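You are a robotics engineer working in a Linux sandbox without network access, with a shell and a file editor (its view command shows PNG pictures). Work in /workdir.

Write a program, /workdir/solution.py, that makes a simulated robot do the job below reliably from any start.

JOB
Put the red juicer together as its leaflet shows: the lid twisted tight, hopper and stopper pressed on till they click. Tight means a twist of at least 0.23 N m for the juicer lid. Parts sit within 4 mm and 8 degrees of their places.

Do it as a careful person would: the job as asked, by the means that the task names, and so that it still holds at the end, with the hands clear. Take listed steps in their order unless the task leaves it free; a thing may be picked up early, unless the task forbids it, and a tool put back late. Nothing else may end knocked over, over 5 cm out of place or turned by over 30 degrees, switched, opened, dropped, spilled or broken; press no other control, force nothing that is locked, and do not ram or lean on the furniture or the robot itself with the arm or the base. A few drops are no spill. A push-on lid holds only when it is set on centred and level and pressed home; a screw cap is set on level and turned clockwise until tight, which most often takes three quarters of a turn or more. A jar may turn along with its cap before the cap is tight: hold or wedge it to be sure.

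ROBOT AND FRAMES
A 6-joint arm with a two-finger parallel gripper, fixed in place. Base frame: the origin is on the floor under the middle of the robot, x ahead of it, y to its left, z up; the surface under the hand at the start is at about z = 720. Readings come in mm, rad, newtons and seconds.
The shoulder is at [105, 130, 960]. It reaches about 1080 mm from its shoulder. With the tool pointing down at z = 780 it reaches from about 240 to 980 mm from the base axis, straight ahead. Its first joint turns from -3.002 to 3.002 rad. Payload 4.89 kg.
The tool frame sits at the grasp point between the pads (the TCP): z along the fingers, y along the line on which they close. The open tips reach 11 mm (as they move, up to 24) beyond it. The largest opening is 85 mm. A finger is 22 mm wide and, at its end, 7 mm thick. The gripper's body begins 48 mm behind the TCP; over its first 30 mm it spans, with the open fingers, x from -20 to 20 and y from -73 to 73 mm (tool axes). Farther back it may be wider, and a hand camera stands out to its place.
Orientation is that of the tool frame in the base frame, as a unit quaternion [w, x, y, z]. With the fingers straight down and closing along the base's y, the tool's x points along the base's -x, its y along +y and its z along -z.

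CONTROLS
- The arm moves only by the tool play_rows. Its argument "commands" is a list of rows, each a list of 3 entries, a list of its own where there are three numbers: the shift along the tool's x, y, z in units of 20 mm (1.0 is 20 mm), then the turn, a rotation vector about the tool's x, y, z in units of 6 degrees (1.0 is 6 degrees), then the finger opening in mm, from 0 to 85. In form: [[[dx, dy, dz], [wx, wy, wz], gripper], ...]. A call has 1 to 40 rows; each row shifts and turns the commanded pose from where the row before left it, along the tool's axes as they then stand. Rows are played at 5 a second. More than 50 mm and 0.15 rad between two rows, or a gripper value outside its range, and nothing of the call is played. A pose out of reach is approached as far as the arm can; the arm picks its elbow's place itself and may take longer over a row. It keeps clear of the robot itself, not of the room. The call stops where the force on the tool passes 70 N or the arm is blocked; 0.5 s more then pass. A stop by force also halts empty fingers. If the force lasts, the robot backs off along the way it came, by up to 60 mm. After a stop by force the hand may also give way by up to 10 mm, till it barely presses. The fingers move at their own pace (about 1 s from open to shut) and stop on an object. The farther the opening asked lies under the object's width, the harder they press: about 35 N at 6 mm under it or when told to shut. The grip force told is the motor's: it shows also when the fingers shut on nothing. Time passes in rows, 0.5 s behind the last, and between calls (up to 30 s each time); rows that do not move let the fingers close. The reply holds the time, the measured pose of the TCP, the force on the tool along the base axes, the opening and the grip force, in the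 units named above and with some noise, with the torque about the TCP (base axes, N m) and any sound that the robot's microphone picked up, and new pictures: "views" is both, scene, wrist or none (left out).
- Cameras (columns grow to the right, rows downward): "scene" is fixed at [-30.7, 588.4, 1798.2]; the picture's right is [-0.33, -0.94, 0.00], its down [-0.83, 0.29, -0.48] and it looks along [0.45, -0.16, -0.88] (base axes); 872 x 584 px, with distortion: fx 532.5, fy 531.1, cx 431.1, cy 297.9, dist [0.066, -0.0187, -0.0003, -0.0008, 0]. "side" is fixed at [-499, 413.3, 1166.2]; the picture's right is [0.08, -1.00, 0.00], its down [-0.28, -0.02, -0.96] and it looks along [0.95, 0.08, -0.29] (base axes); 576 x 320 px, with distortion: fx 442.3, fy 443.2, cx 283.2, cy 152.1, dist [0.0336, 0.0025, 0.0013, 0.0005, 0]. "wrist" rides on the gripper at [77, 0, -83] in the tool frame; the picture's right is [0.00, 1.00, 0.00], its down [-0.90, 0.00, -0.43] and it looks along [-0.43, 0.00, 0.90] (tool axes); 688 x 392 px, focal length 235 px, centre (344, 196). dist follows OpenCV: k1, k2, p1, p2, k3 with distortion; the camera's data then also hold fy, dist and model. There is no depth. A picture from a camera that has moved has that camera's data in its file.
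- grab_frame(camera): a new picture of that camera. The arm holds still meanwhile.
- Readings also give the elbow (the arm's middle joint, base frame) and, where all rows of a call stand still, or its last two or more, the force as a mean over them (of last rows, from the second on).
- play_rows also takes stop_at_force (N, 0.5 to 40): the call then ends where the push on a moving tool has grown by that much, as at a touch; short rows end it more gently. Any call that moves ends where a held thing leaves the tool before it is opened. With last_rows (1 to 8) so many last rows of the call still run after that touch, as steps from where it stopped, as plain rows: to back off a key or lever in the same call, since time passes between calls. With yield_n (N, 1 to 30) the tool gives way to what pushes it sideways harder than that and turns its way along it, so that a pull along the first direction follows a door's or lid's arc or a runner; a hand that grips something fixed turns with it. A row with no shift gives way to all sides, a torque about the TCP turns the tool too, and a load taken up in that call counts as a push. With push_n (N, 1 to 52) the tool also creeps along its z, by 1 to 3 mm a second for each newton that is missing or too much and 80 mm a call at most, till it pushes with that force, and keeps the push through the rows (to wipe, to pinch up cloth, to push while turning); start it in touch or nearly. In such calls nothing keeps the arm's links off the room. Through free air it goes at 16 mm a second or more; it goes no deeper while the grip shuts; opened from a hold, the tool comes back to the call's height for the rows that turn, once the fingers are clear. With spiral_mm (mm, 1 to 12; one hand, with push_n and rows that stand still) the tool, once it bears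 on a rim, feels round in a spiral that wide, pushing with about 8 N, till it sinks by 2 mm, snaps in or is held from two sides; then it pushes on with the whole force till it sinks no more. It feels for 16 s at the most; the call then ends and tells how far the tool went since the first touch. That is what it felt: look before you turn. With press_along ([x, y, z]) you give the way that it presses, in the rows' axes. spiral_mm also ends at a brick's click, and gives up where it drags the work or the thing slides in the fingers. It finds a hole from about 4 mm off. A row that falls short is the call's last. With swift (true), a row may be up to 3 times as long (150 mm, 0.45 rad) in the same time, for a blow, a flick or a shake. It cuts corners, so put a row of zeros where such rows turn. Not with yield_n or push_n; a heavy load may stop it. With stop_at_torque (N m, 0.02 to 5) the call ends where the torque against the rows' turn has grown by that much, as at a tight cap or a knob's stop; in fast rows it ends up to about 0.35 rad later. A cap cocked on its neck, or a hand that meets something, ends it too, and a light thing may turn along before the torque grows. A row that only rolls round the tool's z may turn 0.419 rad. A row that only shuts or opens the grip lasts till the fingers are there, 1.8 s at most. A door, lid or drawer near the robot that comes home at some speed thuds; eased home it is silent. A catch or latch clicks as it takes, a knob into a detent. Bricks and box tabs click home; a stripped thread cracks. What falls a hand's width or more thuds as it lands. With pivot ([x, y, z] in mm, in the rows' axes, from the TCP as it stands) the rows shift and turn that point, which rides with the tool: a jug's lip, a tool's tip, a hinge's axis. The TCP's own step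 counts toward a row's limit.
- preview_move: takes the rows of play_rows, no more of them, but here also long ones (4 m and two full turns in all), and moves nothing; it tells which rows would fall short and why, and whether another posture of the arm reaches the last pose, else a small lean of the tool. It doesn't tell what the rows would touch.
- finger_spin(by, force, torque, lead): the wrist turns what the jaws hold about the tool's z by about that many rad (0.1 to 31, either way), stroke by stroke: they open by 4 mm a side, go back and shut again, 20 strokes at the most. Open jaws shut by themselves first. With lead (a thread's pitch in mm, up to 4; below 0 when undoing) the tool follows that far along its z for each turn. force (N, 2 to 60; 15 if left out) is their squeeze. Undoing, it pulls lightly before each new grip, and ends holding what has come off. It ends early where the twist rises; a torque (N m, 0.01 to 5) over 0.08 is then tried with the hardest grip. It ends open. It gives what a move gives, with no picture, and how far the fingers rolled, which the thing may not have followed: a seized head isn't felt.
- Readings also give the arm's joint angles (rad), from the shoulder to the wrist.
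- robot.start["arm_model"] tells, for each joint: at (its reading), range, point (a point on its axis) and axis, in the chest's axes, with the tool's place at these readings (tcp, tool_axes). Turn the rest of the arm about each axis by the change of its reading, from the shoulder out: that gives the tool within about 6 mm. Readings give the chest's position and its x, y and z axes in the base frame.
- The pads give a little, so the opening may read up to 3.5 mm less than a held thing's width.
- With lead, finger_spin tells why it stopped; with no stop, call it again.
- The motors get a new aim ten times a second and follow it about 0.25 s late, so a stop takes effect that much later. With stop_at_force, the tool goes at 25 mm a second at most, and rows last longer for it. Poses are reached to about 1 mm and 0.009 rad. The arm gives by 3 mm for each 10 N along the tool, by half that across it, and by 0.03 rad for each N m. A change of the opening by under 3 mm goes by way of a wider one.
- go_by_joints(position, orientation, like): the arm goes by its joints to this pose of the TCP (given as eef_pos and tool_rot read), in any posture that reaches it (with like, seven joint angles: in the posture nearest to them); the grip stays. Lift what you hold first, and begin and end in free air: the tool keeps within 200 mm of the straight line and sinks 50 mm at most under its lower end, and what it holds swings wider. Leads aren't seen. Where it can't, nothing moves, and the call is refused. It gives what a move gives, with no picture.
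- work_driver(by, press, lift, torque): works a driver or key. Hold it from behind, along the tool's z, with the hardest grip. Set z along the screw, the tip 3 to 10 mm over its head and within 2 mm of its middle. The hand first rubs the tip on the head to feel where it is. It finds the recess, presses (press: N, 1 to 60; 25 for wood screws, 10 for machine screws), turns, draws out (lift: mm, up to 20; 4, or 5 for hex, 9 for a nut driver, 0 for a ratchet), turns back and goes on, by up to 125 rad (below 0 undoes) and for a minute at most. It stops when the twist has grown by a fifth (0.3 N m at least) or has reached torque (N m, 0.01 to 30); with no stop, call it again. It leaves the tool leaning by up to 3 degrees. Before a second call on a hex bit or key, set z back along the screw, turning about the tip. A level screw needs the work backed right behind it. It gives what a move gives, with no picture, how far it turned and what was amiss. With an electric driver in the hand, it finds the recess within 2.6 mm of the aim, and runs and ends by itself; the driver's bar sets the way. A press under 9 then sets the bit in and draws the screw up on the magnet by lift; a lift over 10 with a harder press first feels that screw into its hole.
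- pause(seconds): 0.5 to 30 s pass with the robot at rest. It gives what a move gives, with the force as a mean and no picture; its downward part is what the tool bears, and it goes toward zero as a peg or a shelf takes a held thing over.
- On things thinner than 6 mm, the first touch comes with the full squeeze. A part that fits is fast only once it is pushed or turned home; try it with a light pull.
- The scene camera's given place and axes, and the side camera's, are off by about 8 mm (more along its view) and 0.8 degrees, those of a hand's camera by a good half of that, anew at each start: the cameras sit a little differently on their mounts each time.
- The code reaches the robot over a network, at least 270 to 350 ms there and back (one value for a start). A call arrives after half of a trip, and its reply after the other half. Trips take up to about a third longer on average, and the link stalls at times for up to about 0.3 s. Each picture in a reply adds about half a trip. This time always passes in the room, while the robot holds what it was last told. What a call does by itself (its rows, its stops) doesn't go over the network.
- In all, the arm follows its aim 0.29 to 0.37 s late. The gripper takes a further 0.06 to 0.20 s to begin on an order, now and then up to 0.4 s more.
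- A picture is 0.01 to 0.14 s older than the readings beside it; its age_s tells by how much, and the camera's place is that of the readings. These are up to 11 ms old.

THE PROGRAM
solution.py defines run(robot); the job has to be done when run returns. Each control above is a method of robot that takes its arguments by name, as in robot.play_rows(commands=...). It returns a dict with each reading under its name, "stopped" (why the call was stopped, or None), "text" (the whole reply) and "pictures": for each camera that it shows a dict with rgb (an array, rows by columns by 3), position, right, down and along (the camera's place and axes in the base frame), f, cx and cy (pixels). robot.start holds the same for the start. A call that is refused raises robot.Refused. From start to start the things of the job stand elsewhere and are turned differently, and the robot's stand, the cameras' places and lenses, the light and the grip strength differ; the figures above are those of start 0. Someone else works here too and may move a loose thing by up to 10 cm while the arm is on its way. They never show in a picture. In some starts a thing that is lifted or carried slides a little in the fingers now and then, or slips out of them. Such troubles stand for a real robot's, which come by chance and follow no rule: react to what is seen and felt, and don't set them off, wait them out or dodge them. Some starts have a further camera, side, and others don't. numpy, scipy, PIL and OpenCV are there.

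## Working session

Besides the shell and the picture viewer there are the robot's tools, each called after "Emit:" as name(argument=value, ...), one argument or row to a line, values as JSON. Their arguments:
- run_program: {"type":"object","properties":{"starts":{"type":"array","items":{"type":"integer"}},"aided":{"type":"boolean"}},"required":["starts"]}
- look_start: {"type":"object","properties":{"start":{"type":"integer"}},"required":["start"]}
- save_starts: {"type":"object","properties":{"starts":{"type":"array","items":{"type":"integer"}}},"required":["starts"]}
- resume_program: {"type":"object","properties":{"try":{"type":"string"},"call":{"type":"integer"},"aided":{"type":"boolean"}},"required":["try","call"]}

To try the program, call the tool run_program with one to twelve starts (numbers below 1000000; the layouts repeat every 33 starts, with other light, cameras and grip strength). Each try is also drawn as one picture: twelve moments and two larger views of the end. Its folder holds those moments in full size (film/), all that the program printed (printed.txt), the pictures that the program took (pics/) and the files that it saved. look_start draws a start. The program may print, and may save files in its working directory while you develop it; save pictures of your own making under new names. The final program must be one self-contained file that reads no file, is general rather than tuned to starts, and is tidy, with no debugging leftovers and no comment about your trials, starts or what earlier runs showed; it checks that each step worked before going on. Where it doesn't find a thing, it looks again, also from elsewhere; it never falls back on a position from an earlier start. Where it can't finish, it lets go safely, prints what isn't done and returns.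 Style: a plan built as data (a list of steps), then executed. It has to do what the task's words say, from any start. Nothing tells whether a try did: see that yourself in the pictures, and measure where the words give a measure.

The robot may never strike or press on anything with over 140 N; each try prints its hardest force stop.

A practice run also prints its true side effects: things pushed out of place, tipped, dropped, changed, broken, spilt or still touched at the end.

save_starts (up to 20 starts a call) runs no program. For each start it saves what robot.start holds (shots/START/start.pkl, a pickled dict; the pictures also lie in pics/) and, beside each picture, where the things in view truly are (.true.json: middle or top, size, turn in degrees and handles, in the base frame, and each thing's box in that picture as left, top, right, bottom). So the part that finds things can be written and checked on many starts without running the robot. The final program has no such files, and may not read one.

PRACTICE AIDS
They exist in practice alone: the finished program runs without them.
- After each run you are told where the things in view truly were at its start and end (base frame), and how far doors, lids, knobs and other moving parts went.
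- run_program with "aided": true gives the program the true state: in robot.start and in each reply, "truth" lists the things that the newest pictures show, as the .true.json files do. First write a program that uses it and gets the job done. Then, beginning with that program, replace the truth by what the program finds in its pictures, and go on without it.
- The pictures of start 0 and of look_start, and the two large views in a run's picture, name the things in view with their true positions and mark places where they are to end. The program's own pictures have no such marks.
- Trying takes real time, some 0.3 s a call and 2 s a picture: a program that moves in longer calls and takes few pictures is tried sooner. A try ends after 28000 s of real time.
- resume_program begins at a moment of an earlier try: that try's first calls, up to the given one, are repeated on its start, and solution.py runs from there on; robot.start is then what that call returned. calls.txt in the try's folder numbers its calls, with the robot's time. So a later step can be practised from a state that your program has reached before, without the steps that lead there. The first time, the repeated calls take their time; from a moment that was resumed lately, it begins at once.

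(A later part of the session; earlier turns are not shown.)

```bash
cd /workdir && cat src/a_shapes.py src/f_grips.py
```

```text
"""Put the slow juicer together in the order of its leaflet.

Each part is known by its shape. The program finds it by fitting the edges of that shape to
pictures of the hand camera, chooses a grip that suits both where the part lies and where it
goes, measures it again in the fingers, sets it down by touch and looks whether it sits.

Lengths are in mm. A pose is a 4 x 4 matrix in the base frame. A part's own frame has its
origin in the middle of its foot and z upward.
"""
from dataclasses import dataclass, replace
from functools import cache
from itertools import islice

import cv2
import numpy as np
from scipy.ndimage import maximum_filter, minimum_filter
from scipy.spatial.transform import Rotation

UP = np.array([0.0, 0.0, 1.0])
BOARD = 8.0  # thickness of the board on which the juicer stands


class Trouble(Exception):
    """A step did not go as it should."""


# ---------------------------------------------------------------- poses

def pose(position=(0, 0, 0), axes=None):
    result = np.eye(4)
    result[:3, 3] = position
    if axes is not None:
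        result[:3, :3] = axes
    return result


def shift(x=0.0, y=0.0, z=0.0):
    return pose((x, y, z))


def turn(axis, degrees):
    return pose(axes=Rotation.from_euler(axis, degrees, degrees=True).as_matrix())


def about(frame, degrees):
    """A pose turned about the vertical through its origin."""
    return pose(frame[:3, 3], turn("z", degrees)[:3, :3] @ frame[:3, :3])


def spin(vector):
    return cv2.Rodrigues(np.asarray(vector, float))[0]


def inverse(frame):
    return pose(-frame[:3, 3] @ frame[:3, :3], frame[:3, :3].T)


def carry(frame, points):
    return np.asarray(points, float) @ frame[:3, :3].T + frame[:3, 3]


def length(vectors):
    return np.sqrt(np.sum(np.square(vectors), axis=-1))


def unit(vectors):
    return vectors / (length(vectors)[..., None] + 1e-12)


def angle(a, b):
    return np.degrees(np.arccos(np.clip(np.sum(unit(a) * unit(b), axis=-1), -1, 1)))


def heading(vector):
    return np.degrees(np.arctan2(vector[1], vector[0]))


def swing(start, end):
    """The shortest rotation that takes one direction to another."""
    return spin(unit(np.cross(start, end)) * np.radians(angle(start, end)))


# ---------------------------------------------------------------- shapes

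class Solid:
    """A profile of (r, z) corners, swept round an axis or round a rectangle of half sizes `core`."""

    CELL = 0.5

    def __init__(self, profile, core=(0, 0), at=(0, 0), square=False, clear=False):
        self.core, self.at = np.array(core, float), np.array(at, float)
        self.square, self.clear = square, clear
        corners = np.array(profile, float)
        self.profile = corners.copy()
        corners[corners[:, 0] == 0, 0] = -min(core) - 20
        self.low = corners.min(0) - 6
        r, z = np.meshgrid(*(np.arange(a, b + 6, self.CELL) for a, b in zip(self.low, corners.max(0))),
                           indexing="ij")
        outline = corners.astype(np.float32)
        self.table = -np.array([cv2.pointPolygonTest(outline, point, True)
                                for point in zip(r.ravel(), z.ravel())], np.float32).reshape(r.shape)

    def distance(self, points):
        x = np.abs(points[..., 0] - self.at[0]) - self.core[0]
        y = np.abs(points[..., 1] - self.at[1]) - self.core[1]
        r = np.maximum(x, y)
        if not self.square:
            r = np.hypot(np.maximum(x, 0), np.maximum(y, 0)) + np.minimum(r, 0)
        i, j = (r - self.low[0]) / self.CELL, (points[..., 2] - self.low[1]) / self.CELL
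        row, column = np.clip(i, 0, self.table.shape[0] - 1), np.clip(j, 0, self.table.shape[1] - 1)
        return (self.table[(row + 0.5).astype(int), (column + 0.5).astype(int)]
                + np.hypot(i - row, j - column) * self.CELL)

    def skin(self, step=9.0):
        closed = np.vstack([self.profile, self.profile[:1]])
        rings = [ring(r, z, self.core, self.at, self.square, step)[:, :3]
                 for a, b in zip(closed, closed[1:]) if a[0] or b[0]
                 for r, z in np.linspace(a, b, int(length(b - a) / step) + 1, endpoint=False)]
        return np.vstack(rings)


def line(start, end, step=3.0):
    """Edge samples as rows of position and direction."""
    start, end = np.array(start, float), np.array(end, float)
    count = max(2, int(length(end - start) / step))
    along = (np.arange(count)[:, None] + 0.5) / count
    return np.hstack([start + along * (end - start), np.tile(unit(end - start), (count, 1))])


def ring(r, z, core=(0, 0), at=(0, 0), square=False, step=3.0):
    """Edge samples of a level circle, or of a rectangle with round or square corners."""
    a, b = core
    pieces = []
    if not square:
        count = 4 * int(np.clip(np.pi * r / 2 / step, 2 if a else 6, 18))
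        t = (np.arange(count) + 0.5) * 2 * np.pi / count
        c, s = np.cos(t), np.sin(t)
        pieces.append(np.c_[r * c + a * np.sign(c), r * s + b * np.sign(s), 0 * t + z, -s, c, 0 * t])
    if a:
        x, y = (a + r, b + r) if square else (a, b)
        for side in (-1, 1):
            pieces.append(line((-x, side * (b + r), z), (x, side * (b + r), z), step))
            pieces.append(line((side * (a + r), -y, z), (side * (a + r), y, z), step))
    return np.vstack(pieces) + [at[0], at[1], 0, 0, 0, 0]


def rings(corners, **sweep):
    return np.vstack([ring(r, z, **sweep) for r, z in corners])


def post(r, low, high, inner=0.0):
    return [(inner, low), (r, low), (r, high), (inner, high)]


@dataclass
class Shape:
    solids: list
    edges: np.ndarray     # sharp edges
    flanks: tuple = ()    # round walls, whose outline depends on the view: (r, z, r, z[, x, y])
    paint: tuple = ()     # a colour and points that have it
    repeats: int = 0      # after which turn, in degrees, it looks the same again; 0 if it is round
    twins: tuple = ()     # turns about its middle that leave it looking much the same
    beaker: bool = False

    def __post_init__(self):
        self.skin = np.vstack([solid.skin() for solid in self.solids])
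        self.height = self.skin[:, 2].max()
        self.radius = length(self.skin[:, :2]).max()
        self.middle = np.array([0, 0, self.height / 2])
        self.reach = length(self.skin - self.middle).max()

    def rests(self):
        """The poses in which it lies still on level ground: upright, on its sides and upside down."""
        tipped, weight = [], self.skin.mean(axis=0)
        for yaw in {0: [0], 180: [0, 90], 360: [90]}[self.repeats]:
            side = carry(turn("z", yaw), [*self.skin, weight])[:, ::2].astype(np.float32)
            hull = cv2.convexHull(side[:-1])[:, 0]
            for a, b in zip(hull, np.roll(hull, -1, axis=0)):
                lean, size = heading(b - a), length(b - a)
                if 15 < lean < 165 and size > 8 and -3 < (side[-1] - a) @ unit(b - a) < size + 3:
                    tipped.append(turn("y", lean) @ turn("z", yaw))
        return [self.grounded(rest) for rest in [np.eye(4), *tipped, turn("y", 180)]]

    def lowest(self, frame):
        return carry(frame, self.skin)[:, 2].min()

    def grounded(self, turned):
        return shift(z=-self.lowest(turned)) @ turned

    def baffles(self, frame):
        """Whether it is a beaker on its side, whose open end pictures hardly tell from its foot."""
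        return self.beaker and abs(frame[2, 2]) < 0.4

    def distance(self, points):
        return np.min([solid.distance(points) for solid in self.solids], axis=0)

    def hides(self, points, eye, own=False):
        """Which points the shape hides from an eye, both in its frame. Clear walls hide only its own."""
        hidden = np.zeros(len(points), bool)
        opaque = [solid for solid in self.solids if own or not solid.clear]
        way = unit(eye - points)
        nearest = np.sum((self.middle - points) * way, axis=1)
        near = length(points + np.maximum(nearest, 0)[:, None] * way - self.middle) < self.reach
        if opaque and near.any():
            steps = np.maximum(nearest[near] - self.reach, 0)[:, None] + np.arange(1.5, 2 * self.reach, 1.7)
            rays = points[near, None] + steps[..., None] * way[near, None]
            for solid in opaque:
                hidden[near] |= solid.distance(rays).min(axis=1) < -0.55
        return hidden

    def outline(self, eye):
        """All edges, with the outlines that the round walls have for this eye."""
        pieces = [self.edges]
        for r0, z0, r1, z1, *at in self.flanks:
            at = np.array([*(at or (0, 0)), 0.0])
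            x, y, z = eye - at
            cosine = (r0 + (r1 - r0) * (z - z0) / (z1 - z0)) / (np.hypot(x, y) + 1e-6)
            if abs(cosine) < 0.9:
                for side in (-1, 1):
                    t = np.arctan2(y, x) + side * np.arccos(cosine)
                    out = np.array([np.cos(t), np.sin(t), 0])
                    if np.all(out * at >= 0):
                        pieces.append(line(at + r0 * out + z0 * UP, at + r1 * out + z1 * UP, 2.5))
        return np.vstack(pieces)


POCKET = 115.0       # from the juicer's axis to the middle of a pocket in its tray
SPOUT_HOLE = 96.5    # from the bowl's axis to the hole for the stopper
UPSIDE_DOWN = (turn("x", 180),)
LABELS = np.vstack([line((side * 100, y, 9), (side * 140, y, 9)) for side in (-1, 1) for y in (-53, -50, -47)])


def beaker(clear):
    sweep = dict(core=(32, 19))
    wall = Solid([(0, 0), (10, 0), (10, 88), (7.5, 88), (7.5, 3), (0, 3)], clear=clear, **sweep)
    corners = [(10, 3, 10, 85, x, y) for x in (-32, 32) for y in (-19, 19)]
    return Shape([wall], rings([(9.6, 87.6), (7.4, 87.8), (9.3, 0.5)], **sweep), corners,
                 ("clear" if clear else "dark", rings([(7.4, 50), (7.4, 70), (10.1, 45)], step=9, **sweep)), 180,
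                 UPSIDE_DOWN, beaker=True)


def juicer_base():
    tray, pocket = dict(core=(128, 26), square=True), dict(core=(33, 20), square=True)
    solids = [Solid([(0, 8), (64, 8), (64, 135), (0, 135)]), Solid(post(64, 135, 146.5, 60.4)),
              Solid(post(5, 135, 175)), Solid(post(40, 0, 8), **tray)]
    collar = rings([(63.7, 146.3), (61.8, 146.5), (60.4, 135)])
    edges = [collar[np.abs(collar[:, 1]) > 21], rings([(64, 123), (64, 8)]),
             rings([(39.7, 7.7), (40, 0)], step=5, **tray)]
    for x in (-POCKET, POCKET):
        solids.append(Solid(post(14, 8, 13, 10.5), at=(x, 0), **pocket))
        edges.append(rings([(11.9, 13)], at=(x, 0), step=5, **pocket))
    return Shape(solids, np.vstack(edges), [(64, 10, 64, 144), (4.7, 138, 4.7, 172)],
                 ("red", rings([(64.1, 40), (64.1, 90)], step=12)), 360)


def juicer_bowl():
    juice, pulp = dict(core=(22.3, 5), at=(85, 0), square=True), dict(core=(21, 11), at=(-81.5, 0), square=True)
    solids = [Solid([(7, 0), (59, 0), (59, 68), (56, 68), (56, 4), (7, 4)], clear=True),
              Solid(post(10, 0, 16, 7)), Solid(post(5, 0, 18), **juice), Solid(post(5, 0, 27), **pulp)]
    spouts = np.vstack([rings([(5, 18), (5, 0)], **juice), rings([(5, 27), (5, 0)], **pulp)])
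    spouts = spouts[np.abs(spouts[:, 0]) > 61]
    edges = [rings([(58.8, 68), (56, 68), (59, 0), (10, 16)]), spouts, ring(5.5, 18, at=(SPOUT_HOLE, 0))]
    return Shape(solids, np.vstack(edges), [(59, 3, 59, 65)], ("dark", line((-105, 0, 27), (-70, 0, 27))), 360,
                 tuple(turn("z", yaw) for yaw in range(10, 360, 10)))


def round_shape(profile, edges, flanks, colour, painted, twins=()):
    return Shape([Solid(profile)], rings(edges), flanks, (colour, rings(painted, step=9)), twins=twins)


def froth_sieve():
    sweep = dict(core=(27, 14), square=True)
    frame = Solid([(0, 0), (11, 0), (11, 14), (15, 14), (15, 22), (10, 22), (7.5, 19), (7.5, 3), (0, 3)], **sweep)
    return Shape([frame], rings([(15, 21.7), (7.6, 19), (7.6, 2.5), (15, 14), (11, 0.2), (7.6, 0)], **sweep), (),
                 ("orange", rings([(12, 22), (9.3, 0), (13.5, 14)], step=8, **sweep)), 180, UPSIDE_DOWN)


SHAPES = {
    "base": juicer_base(),
    "pulp cup": beaker(clear=False),
    "juice jug": beaker(clear=True),
    "froth sieve": froth_sieve(),
    "bowl": juicer_bowl(),
    "hub seal": round_shape(post(18.7, 0, 10, 11.5), [(18.7, 9.6), (11.5, 9.6), (18.7, 0.4), (11.5, 0.4)], (),
                            "orange", [(15, 10), (15, 0), (18.8, 5)], UPSIDE_DOWN),
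    "wiper frame": Shape([Solid(post(53.5, 43, 53, 48.3)), Solid(post(53.5, 0, 9, 48.3))],
                         rings([(53.5, 53), (48.3, 52), (48.3, 43), (53.5, 43), (48.3, 9), (53.5, 9),
                                (48.3, 0), (52.5, 0)]), (),
                         ("grey", rings([(51, 53), (51, 0), (48.2, 48), (48.2, 4)], step=9)), twins=UPSIDE_DOWN),
    "strainer": round_shape([(32, 0), (34.5, 0), (42, 56), (53.7, 56), (53.7, 75), (44.2, 75), (41.3, 72), (41, 56)],
                            [(53.6, 75), (44.2, 75), (41.3, 72), (53.7, 56), (34.5, 0), (32, 1)],
                            [(53.7, 57, 53.7, 74), (34.8, 2, 42, 54)], "dark", [(41.1, 64), (53.8, 65)]),
    "auger": round_shape([(0, 0), (28.5, 0), (28.5, 46.5), (13, 50), (13, 66.5), (11.5, 68), (0, 68)],
                         [(28.7, 46.7), (12, 67.5), (13, 50), (28.7, 1.5)], [(13, 51, 13, 66)],
                         "amber", [(6, 68), (13.1, 58), (21, 48.5), (28.6, 24), (18, 0)]),
    "lid": round_shape([(61, 0), (64, 0), (64, 35), (23, 35), (23, 85), (19, 85), (19, 32), (61, 32)],
                       [(63.7, 34.4), (22.8, 85), (19.1, 85), (19, 34), (64, 0), (64, 5)],
                       [(23, 37, 23, 83), (64, 6, 64, 33)], "clear", [(42, 35)]),
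    "hopper": round_shape([(23.5, 0), (27, 0), (27, 19), (51, 44), (47, 44), (22, 19), (19.2, 19), (19.2, 14),
                           (23.5, 14)], [(50.8, 44), (46.9, 44), (19.2, 18.7), (27, 0)],
                          [(27, 1, 27, 18), (28, 20, 50, 43)], "dark", [(35, 32), (27.1, 9)]),
    "pusher": round_shape([(0, 0), (18, 0), (18, 52), (22.5, 52), (22.5, 55), (13, 56), (13, 86), (11.3, 88), (0, 88)],
                          [(22.7, 53.6), (11.4, 87.8), (17.8, 0.7), (18, 52)], [(18, 3, 18, 50), (13, 58, 13, 85)],
                          "white", [(6, 88), (18.1, 25), (13.1, 72)]),
    "packing ring": round_shape(post(16, 0, 11, 6), [(15.8, 11), (6, 11), (16, 0)], (), "white", [(11, 11)]),
    "stopper": round_shape([(0, 0), (5.3, 0), (5.3, 9), (9.3, 9), (9.3, 22), (8.4, 23), (0, 23)],
                           [(8.9, 22.7), (9.1, 9.2), (5, 0.3)], [(9.3, 10, 9.3, 22), (5.3, 1, 5.3, 8)],
                           "red", [(4, 23), (9.4, 16), (5.4, 3)], (shift(z=9) @ turn("x", 180),)),
}


# ---------------------------------------------------------------- the hand

def tip_reach(opening):
    """How far the finger tips reach beyond the TCP at this opening."""
    return np.sqrt(57.0 ** 2 - (opening / 2 - 5) ** 2) - 32.5


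def hand_pieces(opening):
    """The pads, the fingers' links and the hand, each as its 2 x 2 x 2 corners in the tool frame."""
    y, tip = opening / 2, tip_reach(opening)
    elbow = 62 + 0.15 * y
    links = [(11, (y, tip - 38), (y + 7, tip - 38), (y, tip), (y + 7, tip)),
             (8, (y + 7, tip - 42), (y + 14, tip - 42), (y + 7, tip - 12), (y + 11, tip - 12)),
             (13, (y + 4, tip - 52), (y + 30, tip - 56), (y + 2, tip - 38), (y + 28, tip - 44)),
             (19.5, (6, -78), (20, -82), (y + 1, tip - 41), (y + 13, tip - 42)),
             (13, (elbow - 14, -88), (elbow + 1, -88), (y + 18, tip - 50), (y + 32, tip - 50)),
             (9, (30, -95), (elbow, -95), (30, -70), (elbow, -72))]
    fingers = [[(x, side * b, c) for x in (-half, half) for b, c in corners]
               for half, *corners in links for side in (-1, 1)]
    boxes = [((-20, 20), (-19, 19), (-80, -50)), ((-32, 32), (-38, 38), (-92, -70)),
             ((-57, -35), (-16, 16), (-122, -68)), ((38, 103), (-16, 16), (-122, -72))]
    body = [[(a, b, c) for a in xs for c in zs for b in ys] for xs, ys, zs in boxes]
    return np.array(fingers + body, float).reshape(-1, 2, 2, 2, 3)


def hand_skin(opening):
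    """Points on the hand and on its camera, in the tool frame."""
    points = [rings([(40, z) for z in range(-190, -90, 16)], step=14)[:, :3]]
    for corners in hand_pieces(opening):
        front = corners[..., 2].max()
        step = 6 if front > 10 else 11 if front > -60 else 17
        shares = [np.linspace(0, 1, int(length(np.diff(corners, axis=axis)).max() / step) + 2) for axis in range(3)]
        grid = np.einsum("ai,bj,ck,ijkn->abcn", *(np.c_[1 - share, share] for share in shares), corners)
        outside = np.ones(grid.shape[:3], bool)
        outside[1:-1, 1:-1, 1:-1] = False
        points.append(grid[outside])
    return np.vstack(points)


# ---------------------------------------------------------------- grips

@dataclass
class Grip:
    """A way to hold a part, which can be repeated every `every` degrees round the part's axis."""

    frame: np.ndarray   # the tool's pose on the part
    width: float        # of the part between the pads
    opening: float      # of the fingers as they come
    release: float      # and as they go
    cost: float
    every: int = 15
    gap: float = 0.8    # that the hand must keep from other things


def grips(point, width, bite, pitches=(0, 15, 30, 45, 60, 75, 90), facing=np.eye(4), play=9.0, release=10.0,
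          cost=0.0, every=15):
    """Grips with the pads `bite` mm past a point. They close along y and point down, or are turned by `facing`."""
    level = shift(*point) @ facing @ turn("y", 180)
    flips = (0, 180) if point[0] or point[1] else (0,)
    return [Grip(level @ turn("y", pitch) @ turn("z", flip) @ shift(z=bite - tip_reach(width)), width,
                 width + 2 * play, width + release, cost + 0.12 * abs(pitch), every)
            for pitch in sorted({*pitches, *(-p for p in pitches)}) for flip in flips]


def box_grips(height, bite, wall):
    """Grips across a box of 84 by 58 mm, and pinches of its short and long walls."""
    return (grips((0, 0, height), 58, bite, play=10, every=180)
            + grips((42 - wall / 2, 0, height), wall, bite, AT_RIM, facing=turn("z", 90), cost=4, every=180)
            + grips((0, 29 - wall / 2, height), wall, bite, AT_RIM, cost=4, every=180))


APPROACH = 48.0                           # from how far back the fingers come
AT_RIM = (0, 15, 30, 45, 56, 66)          # pitches at which one finger can go into a hollow part
FROM_FOOT = (75, 90, 105, 120, 135, 150)  # and those for a part that has to be turned over first
GRIPS = {
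    "pulp cup": box_grips(77, 11, 2.5) + grips((0, 0, 16), 58, 11, FROM_FOOT, play=10, cost=6, every=180),
    "juice jug": box_grips(77, 11, 2.5) + grips((0, 0, 16), 58, 11, FROM_FOOT, play=10, cost=6, every=180),
    "froth sieve": box_grips(19, 3.5, 7.5) + grips((0, 0, 5), 50, 4, FROM_FOOT, cost=6, every=180),
    "bowl": grips((0, 57.5, 57), 4, 11, AT_RIM) + grips((85, 0, 9), 20, 9, FROM_FOOT, cost=9, every=360),
    "hub seal": grips((0, 0, 9), 37.4, 3.5, (0, 8, 20, 40, 60), play=7, release=2.6),
    "wiper frame": grips((0, 50.9, 49), 6, 3.5, AT_RIM) + grips((0, 50.9, 4), 6, 3.5, FROM_FOOT[2:], cost=9),
    "strainer": grips((0, 47.5, 69), 13.5, 4.5, AT_RIM) + grips((0, 34.5, 9), 4, 9, FROM_FOOT, cost=6),
    "auger": (grips((0, 0, 60), 26, 7, (0, 10)) + grips((0, 0, 62), 26, 5, (20, 30, 45, 60, 75), cost=1)
              + grips((0, 0, 28), 57, 10, (45, 60, *FROM_FOOT), cost=20)),
    "lid": grips((0, 0, 70), 46, 12) + grips((0, 62.5, 11), 3, 10, FROM_FOOT, cost=9),
    "hopper": (grips((0, 43, 38), 4, 9, (0, 20, 40, 60), facing=turn("x", -45))
               + grips((0, 0, 8), 54, 8, FROM_FOOT, cost=6)),
    "pusher": (grips((0, 0, 76), 26, 10) + grips((0, 0, 34), 36, 9, (45, 60, *FROM_FOOT), cost=12)
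               + grips((0, 0, 13), 36, 7, FROM_FOOT, play=7, cost=16)),
    "stopper": (grips((0, 0, 19), 18.6, 5, (0, 12, 24, 36, 48, 60, 75), play=7, release=8)
                + grips((0, 0, 19), 18.6, 3, (70, 80), play=7, release=8, cost=3)
                + grips((0, 0, 14), 18.6, 5, (75, 90, 105), play=7, cost=6)
                + grips((0, 0, 10.5), 18.6, 2, (120, 135, 150), play=7, cost=6)),
}


def awkward(usual):
    """Shallow and slanting grips in between the usual ones, for a part that none of those can reach."""
    return [replace(grip, frame=grip.frame @ pads @ turn("xy", (slant, pitch)) @ shift(z=-1.5) @ inverse(pads),
                    opening=grip.width + 11, every=6 if grip.every < 90 else grip.every, cost=grip.cost + abs(slant),
                    gap=-1.0 if slant else grip.gap)
            for grip in usual for pads in [shift(z=tip_reach(grip.width) - 6)]
            for pitch in (-5, 0, 5) for slant in ((0, -12, 12) if grip.width < 30 else (0,))]


def drawn_out(shape, grip):
    """The grip, moved toward the part's nearer end till the hand gets past the part; None if too little is held."""
    hand = spread_out(np.array([grip.frame @ shift(z=-back) for back in np.linspace(0, APPROACH, 13)]),
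                      hand_skin(grip.opening))
    tips = carry(grip.frame, [(x, 0, tip_reach(grip.width)) for x in (-11, 11)])[:, 2]
    way, depth = (1, shape.height - tips.min()) if tips.mean() > shape.middle[2] else (-1, tips.max())
    for out in np.arange(0, np.clip(depth - 9, 1, 17), 2):
        if shape.distance(hand + way * out * UP).min() > grip.gap + 1:
            return replace(grip, frame=shift(z=way * out) @ grip.frame, cost=grip.cost + 0.3 * out)
    return None


@cache
def grips_on(name, usual=True):
    """The usual or else the awkward grips that a part leaves room for, the best first."""
    fitted = [drawn_out(SHAPES[name], grip) for grip in (GRIPS[name] if usual else awkward(GRIPS[name]))]
    return sorted(filter(None, fitted), key=lambda grip: grip.cost)


@dataclass
class Seat:
    """Where a part is to go."""

    frame: np.ndarray
    entry: float = 0.0   # how far above that it first meets what takes it
    drop: float = 0.0    # how far above that the fingers have to let go
    repeats: int = 0     # every how many degrees the part may be turned there; 0 if at will
    keyed: bool = False  # whether it has to be turned till it finds a hexagonal shaft


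class Chooser:
    """Chooses the grip that suits both where a part lies and where it goes."""

    def __init__(self, room, kinematics):
        self.room, self.kinematics = room, kinematics

    def costs(self, tools, hand, name, rise, least_gap=Grip.gap):
        """What speaks against each tool pose and the way to it; infinite where it can't be taken."""
        costs = np.full(len(tools), np.inf)
        backed = tools @ shift(z=-APPROACH)
        margin = np.min([self.kinematics.margin(poses) for poses in (tools, backed, shift(z=rise) @ tools)], axis=0)
        points = spread_out(tools, hand)
        usable = (margin > 0) & np.all(points[..., 2] > self.room.ground(points) + 2, axis=1)
        if usable.any():
            poses = np.concatenate([tools[usable], (tools + backed)[usable] / 2, backed[usable]])
            gaps = self.room.clearance(spread_out(poses, hand), skip=(name,), floor=-np.inf, enough=16).min(axis=1)
            arm = self.room.clearance(self.kinematics.balls(poses), enough=80) - Kinematics.GIRTH
            gap = np.minimum(gaps, arm.min(axis=1) - 4).reshape(3, -1).min(axis=0)
            costs[usable] = np.where(gap > least_gap, 24 / np.maximum(gap, 1.5) - 1.5 - np.minimum(gap, 0), np.inf)
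        roll = np.abs(self.kinematics.roll(tools))
        return costs + 0.2 * np.maximum(35 - margin, 0) + 0.01 * roll + 0.03 * angle(tools[:, :3, 2], -UP)

    def placings(self, name, grip, frames, seat):
        """For each of the tool's poses on a part, the cost of setting it down so, and the drop that this needs."""
        hand = np.vstack([hand_skin(grip.width), hand_skin(grip.release)])
        costs, drops = np.full(len(frames), np.inf), np.zeros(len(frames))
        for drop in seat.drop + np.array([0, 2, 4, 6, 9, 12, 16, 21, 26, 32]):
            left = np.isinf(costs)
            if not left.any() or drop > max(seat.entry - 2, seat.drop):
                break
            tools = shift(z=drop) @ seat.frame @ frames[left]
            costs[left] = 0.5 * self.costs(tools, hand, name, seat.entry + 16 - drop) + 0.4 * drop
            drops[left] = drop
        return costs, drops

    def turned(self, name, grip, on_part, seat):
        """The seat, turned and with a drop to suit the way that a part is held; None if there is none."""
        if not SHAPES[name].repeats and angle(seat.frame[:3, 2], UP) > 5:  # rolled so that the hand is on top
            seat = replace(seat, frame=seat.frame @ turn("z", heading(-seat.frame[2, :3]) - heading(on_part[:3, 2])))
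        yaws, middle = np.arange(0, 360, seat.repeats or 15), shift(*SHAPES[name].middle)
        spins = np.array([inverse(seat.frame) @ about(seat.frame @ middle, yaw) @ inverse(middle) for yaw in yaws])
        costs, drops = self.placings(name, grip, spins @ on_part, seat)
        costs += 5 * (seat.frame @ spins)[:, :2, 2] @ unit(seat.frame[:2, 3])  # a lying part's top toward the robot
        best = np.argmin(costs + 0.01 * np.minimum(yaws, 360 - yaws))
        if np.isfinite(costs[best]):
            return costs[best], replace(seat, frame=seat.frame @ spins[best], drop=drops[best])
        return np.inf, None

    def choose(self, name, seat, avoid=(), usual=True):
        """The best grip, the tool's pose on the part, and the seat to suit; None if there is none."""
        shape, place = SHAPES[name], self.room.places[name]
        best, lowest = None, np.inf
        for grip in grips_on(name, usual):
            if grip.cost >= lowest:
                break
            frames = np.array([turn("z", yaw) @ grip.frame for yaw in range(0, 360, grip.every)])
            picks = grip.cost + self.costs(place @ frames, hand_skin(grip.opening), name, 40, grip.gap)
            if shape.baffles(place) and grip.width > 10:  # only a pinch of the rim proves that an end is open
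                picks += 40 if name in self.room.tried else np.inf
            for tool in avoid:
                picks += 8 * (np.abs(place @ frames - tool)[:, :3, :3].max(axis=(1, 2)) < 0.4)
            for index in np.argsort(picks)[:None if shape.repeats else 1]:
                if picks[index] < lowest:
                    cost, suited = self.turned(name, grip, frames[index], seat)
                    if picks[index] + cost < lowest:
                        best, lowest = (grip, frames[index], suited), picks[index] + cost
        return best
```

```bash
cd /workdir && cat src/h_job.py
```

```text
# ---------------------------------------------------------------- handling parts

class Hand:
    """Picks parts up, carries them and sets them down."""

    def __init__(self, eyes, chooser):
        self.eyes, self.chooser = eyes, chooser
        self.pilot, self.arm, self.room = eyes.pilot, eyes.arm, eyes.room
        self.name = self.grip = self.held = None   # what is held, how, and its pose in the tool frame
        self.origin = None                         # where it was picked up
        self.usual = 0.0                           # how well it has matched in the fingers
        self.failed = []                           # tool poses at which a grip has failed

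    def pick(self, name, grip, on_part, views):
        arm, planned = self.arm, self.room.places[name] @ on_part
        arm.opening = grip.opening
        view = self.pilot.travel(planned @ shift(z=-APPROACH), look=True)
        self.eyes.measure(name, [*views, view], start=2, twins=False)
        self.expect(name, view)
        target = self.room.places[name] @ on_part
        if length(spread_out(np.array([target - planned]), hand_skin(grip.opening))).max() > 30:
            raise Trouble(f"the {name} does not lie as it seemed to")
        if arm.follow([arm.toward(target @ shift(z=-9))], stop_at_force=6):
            arm.follow([arm.toward(target)], look=True, stop_at_force=6)
        self.expect(name, arm.view or arm.look())
        if length(arm.tool[:3, 3] - target[:3, 3]) > 4:
            self.failed.append(target)
            raise Trouble(f"the fingers met something on their way to the {name}")
        arm.set_fingers(grip.width - 8, 4)
        if abs(arm.width - grip.width) > 3.2:
            self.failed.append(target)
            arm.set_fingers(grip.opening, 3)
            raise Trouble(f"the fingers missed the {name}")
        self.name, self.grip, self.origin = name, grip, self.room.places.pop(name)
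        self.held = inverse(arm.tool) @ self.origin
        self.usual, arm.opening = 0.0, 0.0
        arm.follow([shift(z=10) @ arm.aim, shift(z=35) @ arm.aim], look=True)
        self.remeasure()

    def expect(self, name, view):
        """Check that a part is still at its place, unless other things hide that."""
        shape, others = SHAPES[name], self.room.others(name)
        place = self.room.places[name]
        hidden = len(view.edges(shape, place, others)) < 0.25 * len(view.edges(shape, place, ()))
        if not hidden and fit(shape, place, [view], others, 2, (0.3,) * 6)[1] < 0.22:
            raise Trouble(f"the {name} is no longer where it was")

    def holds(self):
        return self.name is not None and self.arm.width > max(self.grip.width - 5, 1.5)

    def remeasure(self):
        """Measure how the part sits in the fingers, where it may have slid."""
        if not self.holds():
            raise Trouble(f"the {self.name} has slipped out")
        shape, tool, views = SHAPES[self.name], self.arm.tool, [self.arm.view]
        others = [(other, place) for other, place in self.eyes.known() if length(place[:2, 3] - tool[:2, 3]) < 200]
        rock = 0.4 if self.grip.width > 15 else 2.0  # pads on both sides of a part keep it parallel
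        frame, score = fit(shape, tool @ self.held, views, others, 3, (3, 1, 3, rock, 3, 2), tool[:3, :3])
        if score < max(0.85 * self.usual, 0.4):
            pads = tool @ shift(z=tip_reach(self.arm.width) - 8)
            for sunk in (0, 6, 12):
                for swung in (-24, -12, 0, 12, 24):
                    guess = shift(z=-sunk) @ pads @ turn("y", swung) @ inverse(pads) @ tool @ self.held
                    slid, slid_score = fit(shape, guess, views, others, 6, (6, 2, 6, 2 * rock, 8, 3), tool[:3, :3])
                    if slid_score > score + 0.03:
                        frame, score = slid, slid_score
        self.usual = max(self.usual, score)
        self.held = inverse(tool) @ frame
        self.pilot.load = carry(self.held, shape.skin)

    def height(self, seat):
        return (self.arm.tool @ self.held)[2, 3] - seat.frame[2, 3]

    def over(self, seat, height):
        return shift(z=height) @ seat.frame @ inverse(self.held)

    def bring(self, seat):
        """Carry the part over its seat; gives the seat as it suits the way the part is then held."""
        for _ in range(4):
            before = self.held
            suited = self.chooser.turned(self.name, self.grip, inverse(self.held), seat)[1]
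            if suited is None:
                break
            self.pilot.travel(self.over(suited, seat.entry + 16), look=True)
            self.remeasure()
            if length(carry(before, SHAPES[self.name].skin) - self.pilot.load).max() < 4:
                return suited
            seat = replace(seat, frame=suited.frame)
        raise Trouble(f"the {self.name} sits badly in the fingers")

    def lower(self, seat):
        """Set the part into its seat by touch; where it bears on a rim, feel round for the way in."""
        arm, enough = self.arm, 3.5 + 1.2 * seat.drop
        for attempt, allowed in enumerate((1.0, 1.4, 5.0)):
            arm.settle(self.over(seat, seat.entry + 3), self.held[:3, 3])
            end = seat.drop - (4 if seat.drop < 3 else 1)
            free = arm.follow([arm.toward(self.over(seat, end))], look=True, stop_at_force=5)
            self.remeasure()
            if self.height(seat) > enough and not free:
                if attempt or not seat.keyed:
                    arm.push(-UP, 10, spiral_mm=4)
                if seat.keyed:
                    self.find_key(seat, enough)
                arm.look()
                self.remeasure()
            on_rim = seat.drop and not free and self.height(seat) > seat.entry - 2.5
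            caught = on_rim and length((arm.tool @ self.held - seat.frame)[:2, 3]) > allowed
            if self.height(seat) < enough and not caught:
                if free and seat.drop:
                    arm.settle(self.over(seat, end), self.held[:3, 3], within=1.0)
                return
            arm.follow([shift(z=seat.entry + 8 - self.height(seat)) @ arm.aim], look=True)
            self.remeasure()
        raise Trouble(f"the {self.name} does not go into its place")

    def find_key(self, seat, enough):
        """Turn the part bit by bit under a light push, till it sinks over the flats of the shaft."""
        arm, first, stops = self.arm, self.height(seat), 0
        ends = np.array([about(arm.tool @ self.held, degrees) @ inverse(self.held) for degrees in (70, -70)])
        way = 1 - 2 * self.chooser.costs(ends, hand_skin(self.grip.width), self.name, 0).argmin()
        for _ in range(12):
            if self.height(seat) < enough or stops > 3 or not self.holds():
                break
            sinking = self.height(seat) < first - 3
            degrees = way * (3 if sinking else 7)
            arm.push(-UP, 9, [about(arm.aim @ self.held, degrees * min(share, 1)) @ inverse(self.held)
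                              for share in np.arange(1, 8) / 3], stop_at_torque=0.2)
            if arm.stopped or sinking:  # it has caught the flats already
                way, stops = -way, stops + 1

    def lay_down(self):
        """Lower the part, however it is held, till it touches, and let it go."""
        arm = self.arm
        arm.follow([shift(z=self.room.board - arm.aim[2, 3]) @ arm.aim], stop_at_force=4)
        self.let_go()

    def let_go(self):
        self.room.places[self.name] = self.arm.tool @ self.held
        self.arm.set_fingers(self.grip.release, 3)
        self.forget()
        self.withdraw()

    def forget(self):
        self.name, self.pilot.load = None, np.zeros((0, 3))

    def withdraw(self):
        """Draw the empty fingers back till they can open wide."""
        arm, hand = self.arm, hand_skin(85)
        poses = [arm.aim @ shift(z=-distance) for distance in range(15, 100, 15)]
        poses = [tool for tool in poses if self.pilot.kinematics.margin(tool) > -5] or poses[:1]
        gaps = self.room.clearance(spread_out(np.array(poses), hand), enough=10).min(axis=1)
        arm.follow([poses[np.argmax(gaps + 0.01 * (np.arange(len(poses)) > 1))]], stop_at_force=12)
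        arm.opening = 85.0


# ---------------------------------------------------------------- the job

TWIST = 0.35  # N m; the lid has to take 0.23


@dataclass
class Step:
    part: str
    onto: str
    at: tuple          # where the part's foot ends, in the frame of what takes it
    entry: float       # how far above that the two first meet
    drop: float = 0.0  # how far above that the fingers let go at the least
    finish: str = ""   # "key", "twist", "press", or "tap" should it hang askew
    spread: int = 0    # the opening of the fingers that press or tap


PLAN = [
    Step("pulp cup", "base", (-POCKET, 0, 10), entry=4),
    Step("juice jug", "base", (POCKET, 0, 10), entry=4),
    Step("froth sieve", "juice jug", (0, 0, 76), entry=13),
    Step("bowl", "base", (0, 0, 135), entry=40),
    Step("hub seal", "bowl", (0, 0, 5), entry=11, drop=8, finish="tap", spread=26),
    Step("wiper frame", "bowl", (0, 0, 4.5), entry=64, drop=18),
    Step("strainer", "bowl", (0, 0, 5), entry=63),
    Step("auger", "bowl", (0, 0, 16), entry=64, finish="key"),
    Step("lid", "bowl", (0, 0, 57), entry=12, finish="twist"),
    Step("hopper", "lid", (0, 0, 71.5), entry=14, finish="press", spread=85),
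    Step("pusher", "hopper", (0, 0, -31), entry=50),
    Step("stopper", "bowl", (SPOUT_HOLE, 0, 10.5), entry=8, finish="press"),
]
AFTER_POP = [step for step in PLAN if step.part in ("hopper", "pusher", "stopper")]  # they rely on a snap fit
LAST_LOOK = [step for step in PLAN if step.part in ("pulp cup", "froth sieve")]  # they lie loose under the work


class Fitter:
    """Carries out the steps of the plan."""

    def __init__(self, robot):
        self.arm, self.room = Arm(robot), Room()
        self.pilot = Pilot(self.arm, self.room)
        self.eyes, self.chooser = Eyes(self.pilot), Chooser(self.room, self.arm.kinematics)
        self.hand = Hand(self.eyes, self.chooser)
        self.left, self.shut_in = list(PLAN), []

    def seat(self, step):
        onto = levelled(SHAPES[step.onto], self.room.places[step.onto])
        return Seat(onto @ shift(*step.at), step.entry, step.drop, SHAPES[step.part].repeats, step.finish == "key")

    def take_stock(self):
        """Find the parts, and note those that the growing juicer would shut in."""
        for survey in 2 * SURVEYS:
            if any(step.part not in self.room.places for step in PLAN):
                self.eyes.survey([name for name in SHAPES if name not in self.room.places], *survey)
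        now = dict(self.room.places)
        base = now["base"][:2, 3]
        behind = [name for name, place in now.items() if place[:2, 3] @ unit(base) > length(base) - 100]
        for step in PLAN:
            seat = self.seat(step)
            if step.part in behind and not self.chooser.choose(step.part, seat):
                self.shut_in.append(step.part)
            self.room.places[step.part] = seat.frame
        self.room.places = now

    def clear_ahead(self):
        """Bring those parts forward, as soon as they can be gripped."""
        for name in list(self.shut_in):
            if name not in self.room.places or self.way_aside(name):
                self.set_aside(name, self.eyes.locate(name))

    def spare_seats(self, name):
        """Free places on the board before the juicer, with the part upright or else on its side."""
        shape, base = SHAPES[name], self.room.bench
        spots = np.array([carry(base, (along, -195 + max(shape.radius, 35) + behind, 0))
                          for along in range(-400, 401, 20) for behind in (5, 25, 45, 65)])
        gaps = self.room.clearance(spots + 12 * UP, skip=(name,), floor=-np.inf, enough=shape.radius + 80)
        worth = gaps - 0.1 * np.abs(length(spots[:, :2]) - 620)
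        chosen = []
        for index in np.argsort(-worth):
            if gaps[index] > shape.radius + 15 and all(length(spots[index] - spot) > 90 for spot in chosen):
                chosen.append(spots[index])
        upright, *tipped, _ = shape.rests()
        for rest in [upright, *sorted(tipped, key=lambda rest: abs(rest[2, 2]))]:
            for spot in chosen[:3]:
                yield Seat(shift(*spot) @ shift(*-carry(rest, shape.middle)[:2]) @ rest, entry=6)

    def way_aside(self, name):
        """A grip and a free place that suit each other; None if there are none."""
        choices = (self.chooser.choose(name, seat, self.hand.failed, usual)
                   for usual in (True, False) for seat in self.spare_seats(name))
        return next(filter(None, choices), None)

    def set_aside(self, name, views):
        """Stand a part where it can be gripped better, or else a loose part that is in the way of that."""
        if choice := self.way_aside(name):
            return self.move(name, choice, views, choice[2])
        places = self.room.places
        for other in [step.part for step in self.left if step.part != name and step.part in places]:
            if length(places[other][:2, 3] - places[name][:2, 3]) < 220:
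                place = places.pop(other)
                helps = self.way_aside(name)
                places[other] = place
                if helps and self.way_aside(other):
                    return self.set_aside(other, self.eyes.locate(other))
        raise Trouble(f"the {name} can't be gripped where it lies")

    def move(self, name, choice, views, seat):
        grip, on_part, suited = choice
        self.hand.pick(name, grip, on_part, views)
        self.hand.lower(self.hand.bring(replace(seat, frame=suited.frame)))
        self.hand.let_go()
        self.shut_in = [other for other in self.shut_in if other != name]

    def sits(self, step):
        """Whether the part, as last measured, lies in its seat."""
        shape, seat = SHAPES[step.part], self.seat(step)
        error = inverse(seat.frame) @ self.room.places[step.part]
        off = carry(error, shape.middle) - shape.middle
        turned = (heading(error[:3, 0]) + shape.repeats / 2) % shape.repeats - shape.repeats / 2 if shape.repeats else 0
        if step.finish == "press" and self.arm.clicked:
            return length(off) < 7
        return length(off) < 3.6 and angle(error[:3, 2], UP) < 3.2 and abs(turned) < 6

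    def near(self, step, beside, lean):
        """Whether the part is on or over its seat, to within so many mm and degrees."""
        place = self.room.places[step.part]
        return length((place - self.seat(step).frame)[:2, 3]) < beside and angle(place[:3, 2], UP) < lean

    def look(self, step):
        """Find the part. If it seems to lie just beside its seat, measure anew what takes it."""
        views = self.eyes.locate(step.part)
        if self.near(step, 12, 12) and not self.sits(step):
            self.eyes.follow_up(step.onto, views)
        return views

    def carry_out(self, step):
        name = step.part
        self.clear_ahead()
        views = self.look(step)
        if step.finish == "tap" and self.near(step, 5, 35) and not self.sits(step):
            views = self.press(step, (8,))
        if not self.sits(step):
            if name == "stopper":
                self.aim_at_spout()
            for left in (3, 2, 1, 0):
                if choice := self.chooser.choose(name, self.seat(step), self.hand.failed):
                    break
                if not left:
                    raise Trouble(f"no grip on the {name} suits its place")
                self.set_aside(name, views)
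                views = self.eyes.locate(name)
            self.arm.clicked = False
            self.move(name, choice, views, self.seat(step))
            self.room.places[name] = self.nearest_seat(step)
            self.look(step)
        if step.finish == "press" and not self.arm.clicked and self.near(step, 4, 8):
            self.press(step, (12, 20, 30))
        if not self.sits(step):
            raise Trouble(f"the {name} does not sit in its place")
        if step.finish == "twist":
            self.twist(step)

    def nearest_seat(self, step):
        """The seat's pose, turned as the part was when it was let go."""
        frame = self.seat(step).frame
        return about(frame, heading(self.room.places[step.part][:3, 0]) - heading(frame[:3, 0]))

    def aim_at_spout(self):
        """Measure anew how the bowl is turned, which the lid's twist may have changed."""
        shape, bowl = SHAPES["bowl"], self.room.places["bowl"]
        hole = carry(bowl, (SPOUT_HOLE, 0, 18))
        views = [self.pilot.look_at(hole, 150, -bowl[:3, :3] @ (0.5, side, 1)) for side in (-0.3, 0.3)]
        spout = replace(shape, edges=shape.edges[shape.edges[:, 0] > 66], flanks=())
        frame, score = fit(spout, bowl, views, self.room.others("bowl"), 5, (2, 2, 1, 0.02, 0.02, 2))
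        if score > 0.25:
            self.room.places["bowl"] = frame

    def twist(self, step):
        arm, lid = self.arm, self.room.places[step.part]
        arm.opening = 64.0
        tool = arm.kinematics.tool(carry(lid, (0, 0, 58 + tip_reach(46))), -UP, -60)
        self.pilot.travel(tool @ shift(z=-APPROACH))
        arm.follow([arm.toward(tool @ shift(z=-5))], stop_at_force=6)
        arm.settle(tool, (0, 0, 0), within=0.7)
        tight = any(arm.twist(TWIST) for _ in range(3)) and arm.twist(TWIST)
        self.hand.withdraw()
        self.look(step)
        if not (tight and self.sits(step)):
            raise Trouble(f"the {step.part} is not tight")

    def press(self, step, forces):
        """Press on a part from above, on its higher side and ever harder, till it clicks; gives new views of it."""
        arm, place = self.arm, self.room.places[step.part]
        arm.opening = step.spread
        top = carry(place, (0, 0, SHAPES[step.part].height))
        tools = np.array([shift(*top) @ turn("z", yaw) @ turn("y", 180 + lean) @ shift(z=-tip_reach(step.spread))
                          for lean in ([0] if step.spread else [12, 24, 36]) for yaw in range(0, 360, 15)])
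        costs = self.chooser.costs(shift(z=2) @ tools, hand_skin(step.spread), step.part, 25)
        costs += 60 * np.abs(tools[:, :2, 0] @ place[:2, 2])
        if np.isinf(costs.min()):
            raise Trouble(f"the {step.part} can't be reached for pressing")
        self.pilot.travel(shift(z=25) @ tools[costs.argmin()])
        arm.follow([arm.toward(shift(z=-4) @ tools[costs.argmin()])], stop_at_force=4)
        for force in forces:
            if not arm.clicked:
                arm.push(-UP, force)
        arm.follow([shift(z=30) @ arm.aim])
        self.hand.withdraw()
        return self.look(step)

    def put_back(self, upright):
        """Take the held part to a free place or else back, and stand it up if that is asked and can be done."""
        hand = self.hand
        self.arm.follow([shift(z=10) @ self.arm.aim], look=True)
        hand.remeasure()
        seats = [*self.spare_seats(hand.name), Seat(hand.origin, entry=4, repeats=360)]
        for seat in seats if upright else ():
            if self.chooser.turned(hand.name, hand.grip, inverse(hand.held), seat)[1]:
                hand.lower(hand.bring(seat))
                return hand.let_go()
        over = self.arm.kinematics.tool(seats[0].frame[:3, 3] + (SHAPES[hand.name].reach + 40) * UP, -UP, 0)
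        self.pilot.travel(over @ shift(*-self.pilot.load.mean(axis=0)))
        hand.lay_down()

    def recover(self, first):
        """Get the hand empty and clear after a mishap."""
        hand = self.hand
        self.room.doubt()
        if self.arm.popped:
            self.arm.popped = self.arm.clicked = False
            self.left[:0] = [step for step in AFTER_POP if step not in self.left]
        if hand.holds():
            self.put_back(upright=first)
        elif hand.name:
            name, below = hand.name, (self.arm.tool @ hand.held)[:3, 3] * (1, 1, 0) + self.room.board * UP
            hand.forget()
            hand.withdraw()
            self.eyes.locate(name, below)
        else:
            hand.withdraw()

    def persist(self, action, tries=7):
        """Do something, and after a mishap tidy up and do it again."""
        for left in range(tries - 1, -1, -1):
            try:
                return action()
            except Trouble as trouble:
                print(trouble)
                for attempt in range(3):
                    try:
                        self.recover(first=not attempt)
                        break
                    except Trouble as further:
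                        print(further)
                if not left or self.hand.name:
                    raise

    def retire(self):
        """Set down what is still held, and take the hand up and away from the juicer."""
        if self.hand.holds():
            self.hand.lay_down()
        self.pilot.travel(self.arm.kinematics.tool(np.array([450, 0, self.room.board + 380]), -UP, 0))


def run(robot):
    fitter = Fitter(robot)
    left = fitter.left
    try:
        fitter.persist(fitter.eyes.find_base, tries=2)
        fitter.persist(fitter.take_stock, tries=2)
        for steps in (PLAN, LAST_LOOK):
            left[:] = steps
            while left:
                fitter.arm.clicked = False
                fitter.persist(lambda: fitter.carry_out(left[0]))
                left.pop(0)
    except Trouble as trouble:
        print(f"Giving up: {trouble}.")
    try:
        fitter.retire()
    except Trouble as trouble:
        print(f"The hand is not clear: {trouble}.")
    print("Not done: " + ", ".join(step.part for step in left) if left else "The juicer is put together.")
```

```bash
cd /workdir && cat t71.py t72.py t79.py shots.py ed.py; nproc
```

```text
from shots import *
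import glob,core_old
def model(floor,edges):
    sweep = dict(core=(27, 14), square=True)
    prof=[(0,0),(11, 0), (11, 14), (15, 14), (15, 22), (10, 22), (7.5, 19),(7.5,2),(0,2)] if floor else [(7.5, 0), (11, 0), (11, 14), (15, 14), (15, 22), (10, 22), (7.5, 19)]
    return Shape([Solid(prof, **sweep)], rings(edges, **sweep), (),("orange", rings([(12, 22),(9.3,0),(13.5,14)], step=8, **sweep)), 180,UPSIDE_DOWN)
E0=[(15, 21.7), (7.6, 19), (7.6, 2.5), (15, 14)]
new=model(1,E0+[(11,0.2),(7.6,0)]);old=core_old.SHAPES['froth sieve']
if __name__=='__main__':
  S,ALL,view,mount,places=load('037_start207');ims=[]
  ms=[s for s in S if s[2]=='froth sieve' and s[0]=='m']
  for vs in ((62,64),(65,66),(75,77),(84,85)):
    s=[s for s in ms if s[1]==vs[0]][0];F=s[3];oth=[(SHAPES[k],p) for k,p in s[4]];V=[view(k) for k in vs]
    for sh in (old,new):
        a=fit(sh,F,V,oth,6);b=fit(sh,a[0]@shift(*sh.middle)@turn('x',180)@shift(*-sh.middle),V,oth,6);c=fit(sh,b[0],V,oth,8)
        print(vs,*[f'{desc(x[0])} {x[1]:.2f} e{evidence(sh,*x,V,oth):.0f} |' for x in (a,b,c)],round(colour_share(sh,c[0],sh.paint,V,oth),2))
    if len(ims)<4: ims+=[overlay(v,sh,c[0],oth,380,label=str(v.n),half=None) for v in V]
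  sheet(ims,4)
from shots import *
import glob,core_old
from collections import defaultdict
sh=SHAPES['froth sieve'];old=core_old.SHAPES['froth sieve'];R=defaultdict(list)
for p in sorted(glob.glob('runs/03[357]*/views.pkl')):
    run=p.split('/')[1]
    S,ALL,view,mount,places=load(run)
    ms=[s for s in S if s[0]=='m' and s[2]=='froth sieve'];out=[]
    for a,b in zip(ms,ms[1:]):
        if np.allclose(a[3],b[3]) and 0<b[1]-a[1]<3 and len(out)<4:
            vs=[view(a[1]),view(b[1])];F=a[3];oth=[(SHAPES[k],q) for k,q in a[4] if length(q[:2,3]-F[:2,3])<330]
            o=core_old.fit(old,F,vs,oth,6)
            f0=fit(sh,F,vs,oth,6);f1=fit(sh,f0[0]@shift(*sh.middle)@sh.twins[0]@shift(*-sh.middle),vs,oth,6)
            e0,e1=evidence(sh,*f0,vs,oth),evidence(sh,*f1,vs,oth)
            out.append(f"z{F[2,3]:.0f} t{angle(F[:3,2],UP):.0f} {core_old.likeness(old,o[0],vs,oth):.2f}>{likeness(sh,f0[0],vs,oth):.2f} d{length(carry(o[0]-f0[0],sh.skin)).max():.1f} {e0:.0f}/{e1:.0f}{' FLIP' if e1>e0 else ''}")
    for s in [s for s in S if s[0]=='hand' and s[2]=='froth sieve'][:2]:
        vs=[view(s[1])];F=s[3];oth=[(SHAPES[k],q) for k,q in s[4] if length(q[:2,3]-F[:2,3])<200];A=(3,(3,1,3,.4,3,2),vs[0].tool[:3,:3])
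        o=core_old.fit(old,F,vs,oth,*A);n=fit(sh,F,vs,oth,*A);out.append(f"H {o[1]:.2f}>{n[1]:.2f} d{length(carry(o[0]-n[0],sh.skin)).max():.1f}")
    print(run[2:],'; '.join(out))
    if run>'037_start202':
      for tag,n,name,F,o in S:
        if name!='froth sieve':
            v=[view(n)];oth=[(SHAPES[k],q) for k,q in o if length(q[:2,3]-F[:2,3])<200 and k!='froth sieve']
            a,b=core_old.agreement(SHAPES[name],F,v,oth),agreement(SHAPES[name],F,v,oth)
            if a>.25 and b<.93*a: R[name].append(f'{tag}{n} t{angle(F[:3,2],UP):.0f} {a:.2f}>{b:.2f}')
for k in R: print(k,R[k])
from t64 import *
S,ALL,view,mount,places=load('039_start211');ims=[]
for tag,n,name,F,o in S:
    if name=='strainer' and n in (379,380,383,385) and (tag=='m' or n==385): ims.append(overlay(view(n),SHAPES[name],F,(),375,label=f'{tag}{n}'))
ims=ims[:4]
S,ALL,view,mount,places=load('039_start215');w=[s for s in S if s[2]=='wiper frame' and s[0]=='m']
print([(s[1],round(angle(s[3][:3,2],UP))) for s in w])
for s in (w[1],w[3],w[4],[s for s in w if s[1]==121][0]): ims.append(crop(view(s[1]),carry(s[3],SHAPES[s[2]].middle),75,375))
sheet(ims,4)
"""shots.py run 'name[:tag],...' size cols [from to]"""
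from dev import *
import sys
def load(run):
    S,ALL,mount,places=pickle.load(open(f'/workdir/runs/{run}/shots.pkl','rb'))
    if not ALL:
        f=open(f'/workdir/runs/{run}/views.pkl','rb')
        while True:
            try: n,x=pickle.load(f);ALL[n]=x
            except EOFError: break
    def view(n):
        png,tool,op=ALL[n];A=tool[:3,:3]@LENS_AXES
        v=View(dict(rgb=cv2.imdecode(png,1),right=A[:,0],down=A[:,1],along=A[:,2],f=FOCAL(run),cx=344,cy=196),tool[:3,3],op,mount);v.n=n
        return v
    return S,ALL,view,mount,places
def FOCAL(run):
    import glob,json
    return json.load(open(sorted(glob.glob(f'/workdir/runs/{run}/pics/*wrist.json'))[0]))['f']
if __name__=='__main__':
    S,ALL,view,mount,places=load(sys.argv[1]);ims=[]
    lo,hi=map(int,sys.argv[5:7]) if len(sys.argv)>5 else (0,9999)
    for tag,n,name,F,others in S:
        if lo<=n<=hi and any(k=='all' or k==name or k==f'{name}:{tag}' for k in sys.argv[2].split(',')):
            ims.append(overlay(view(n),SHAPES[name],F,[(SHAPES[k],p) for k,p in others],size=int(sys.argv[3]),label=f'{name} {tag}{n}'))
    sheet(ims,int(sys.argv[4]))
def sub(path,a,b):
    path='/workdir/src/'+path if path[1]=='_' else path
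    s=open(path).read();assert s.count(a)==1,(path,a[:60],s.count(a));open(path,'w').write(s.replace(a,b))
def between(path,a,b,new):
    path='/workdir/src/'+path if path[1]=='_' else path
    s=open(path).read();assert s.count(a)==1,(path,a,s.count(a));i=s.index(a);j=s.index(b,i+1) if b else len(s);open(path,'w').write(s[:i]+new+s[j:])
2
```

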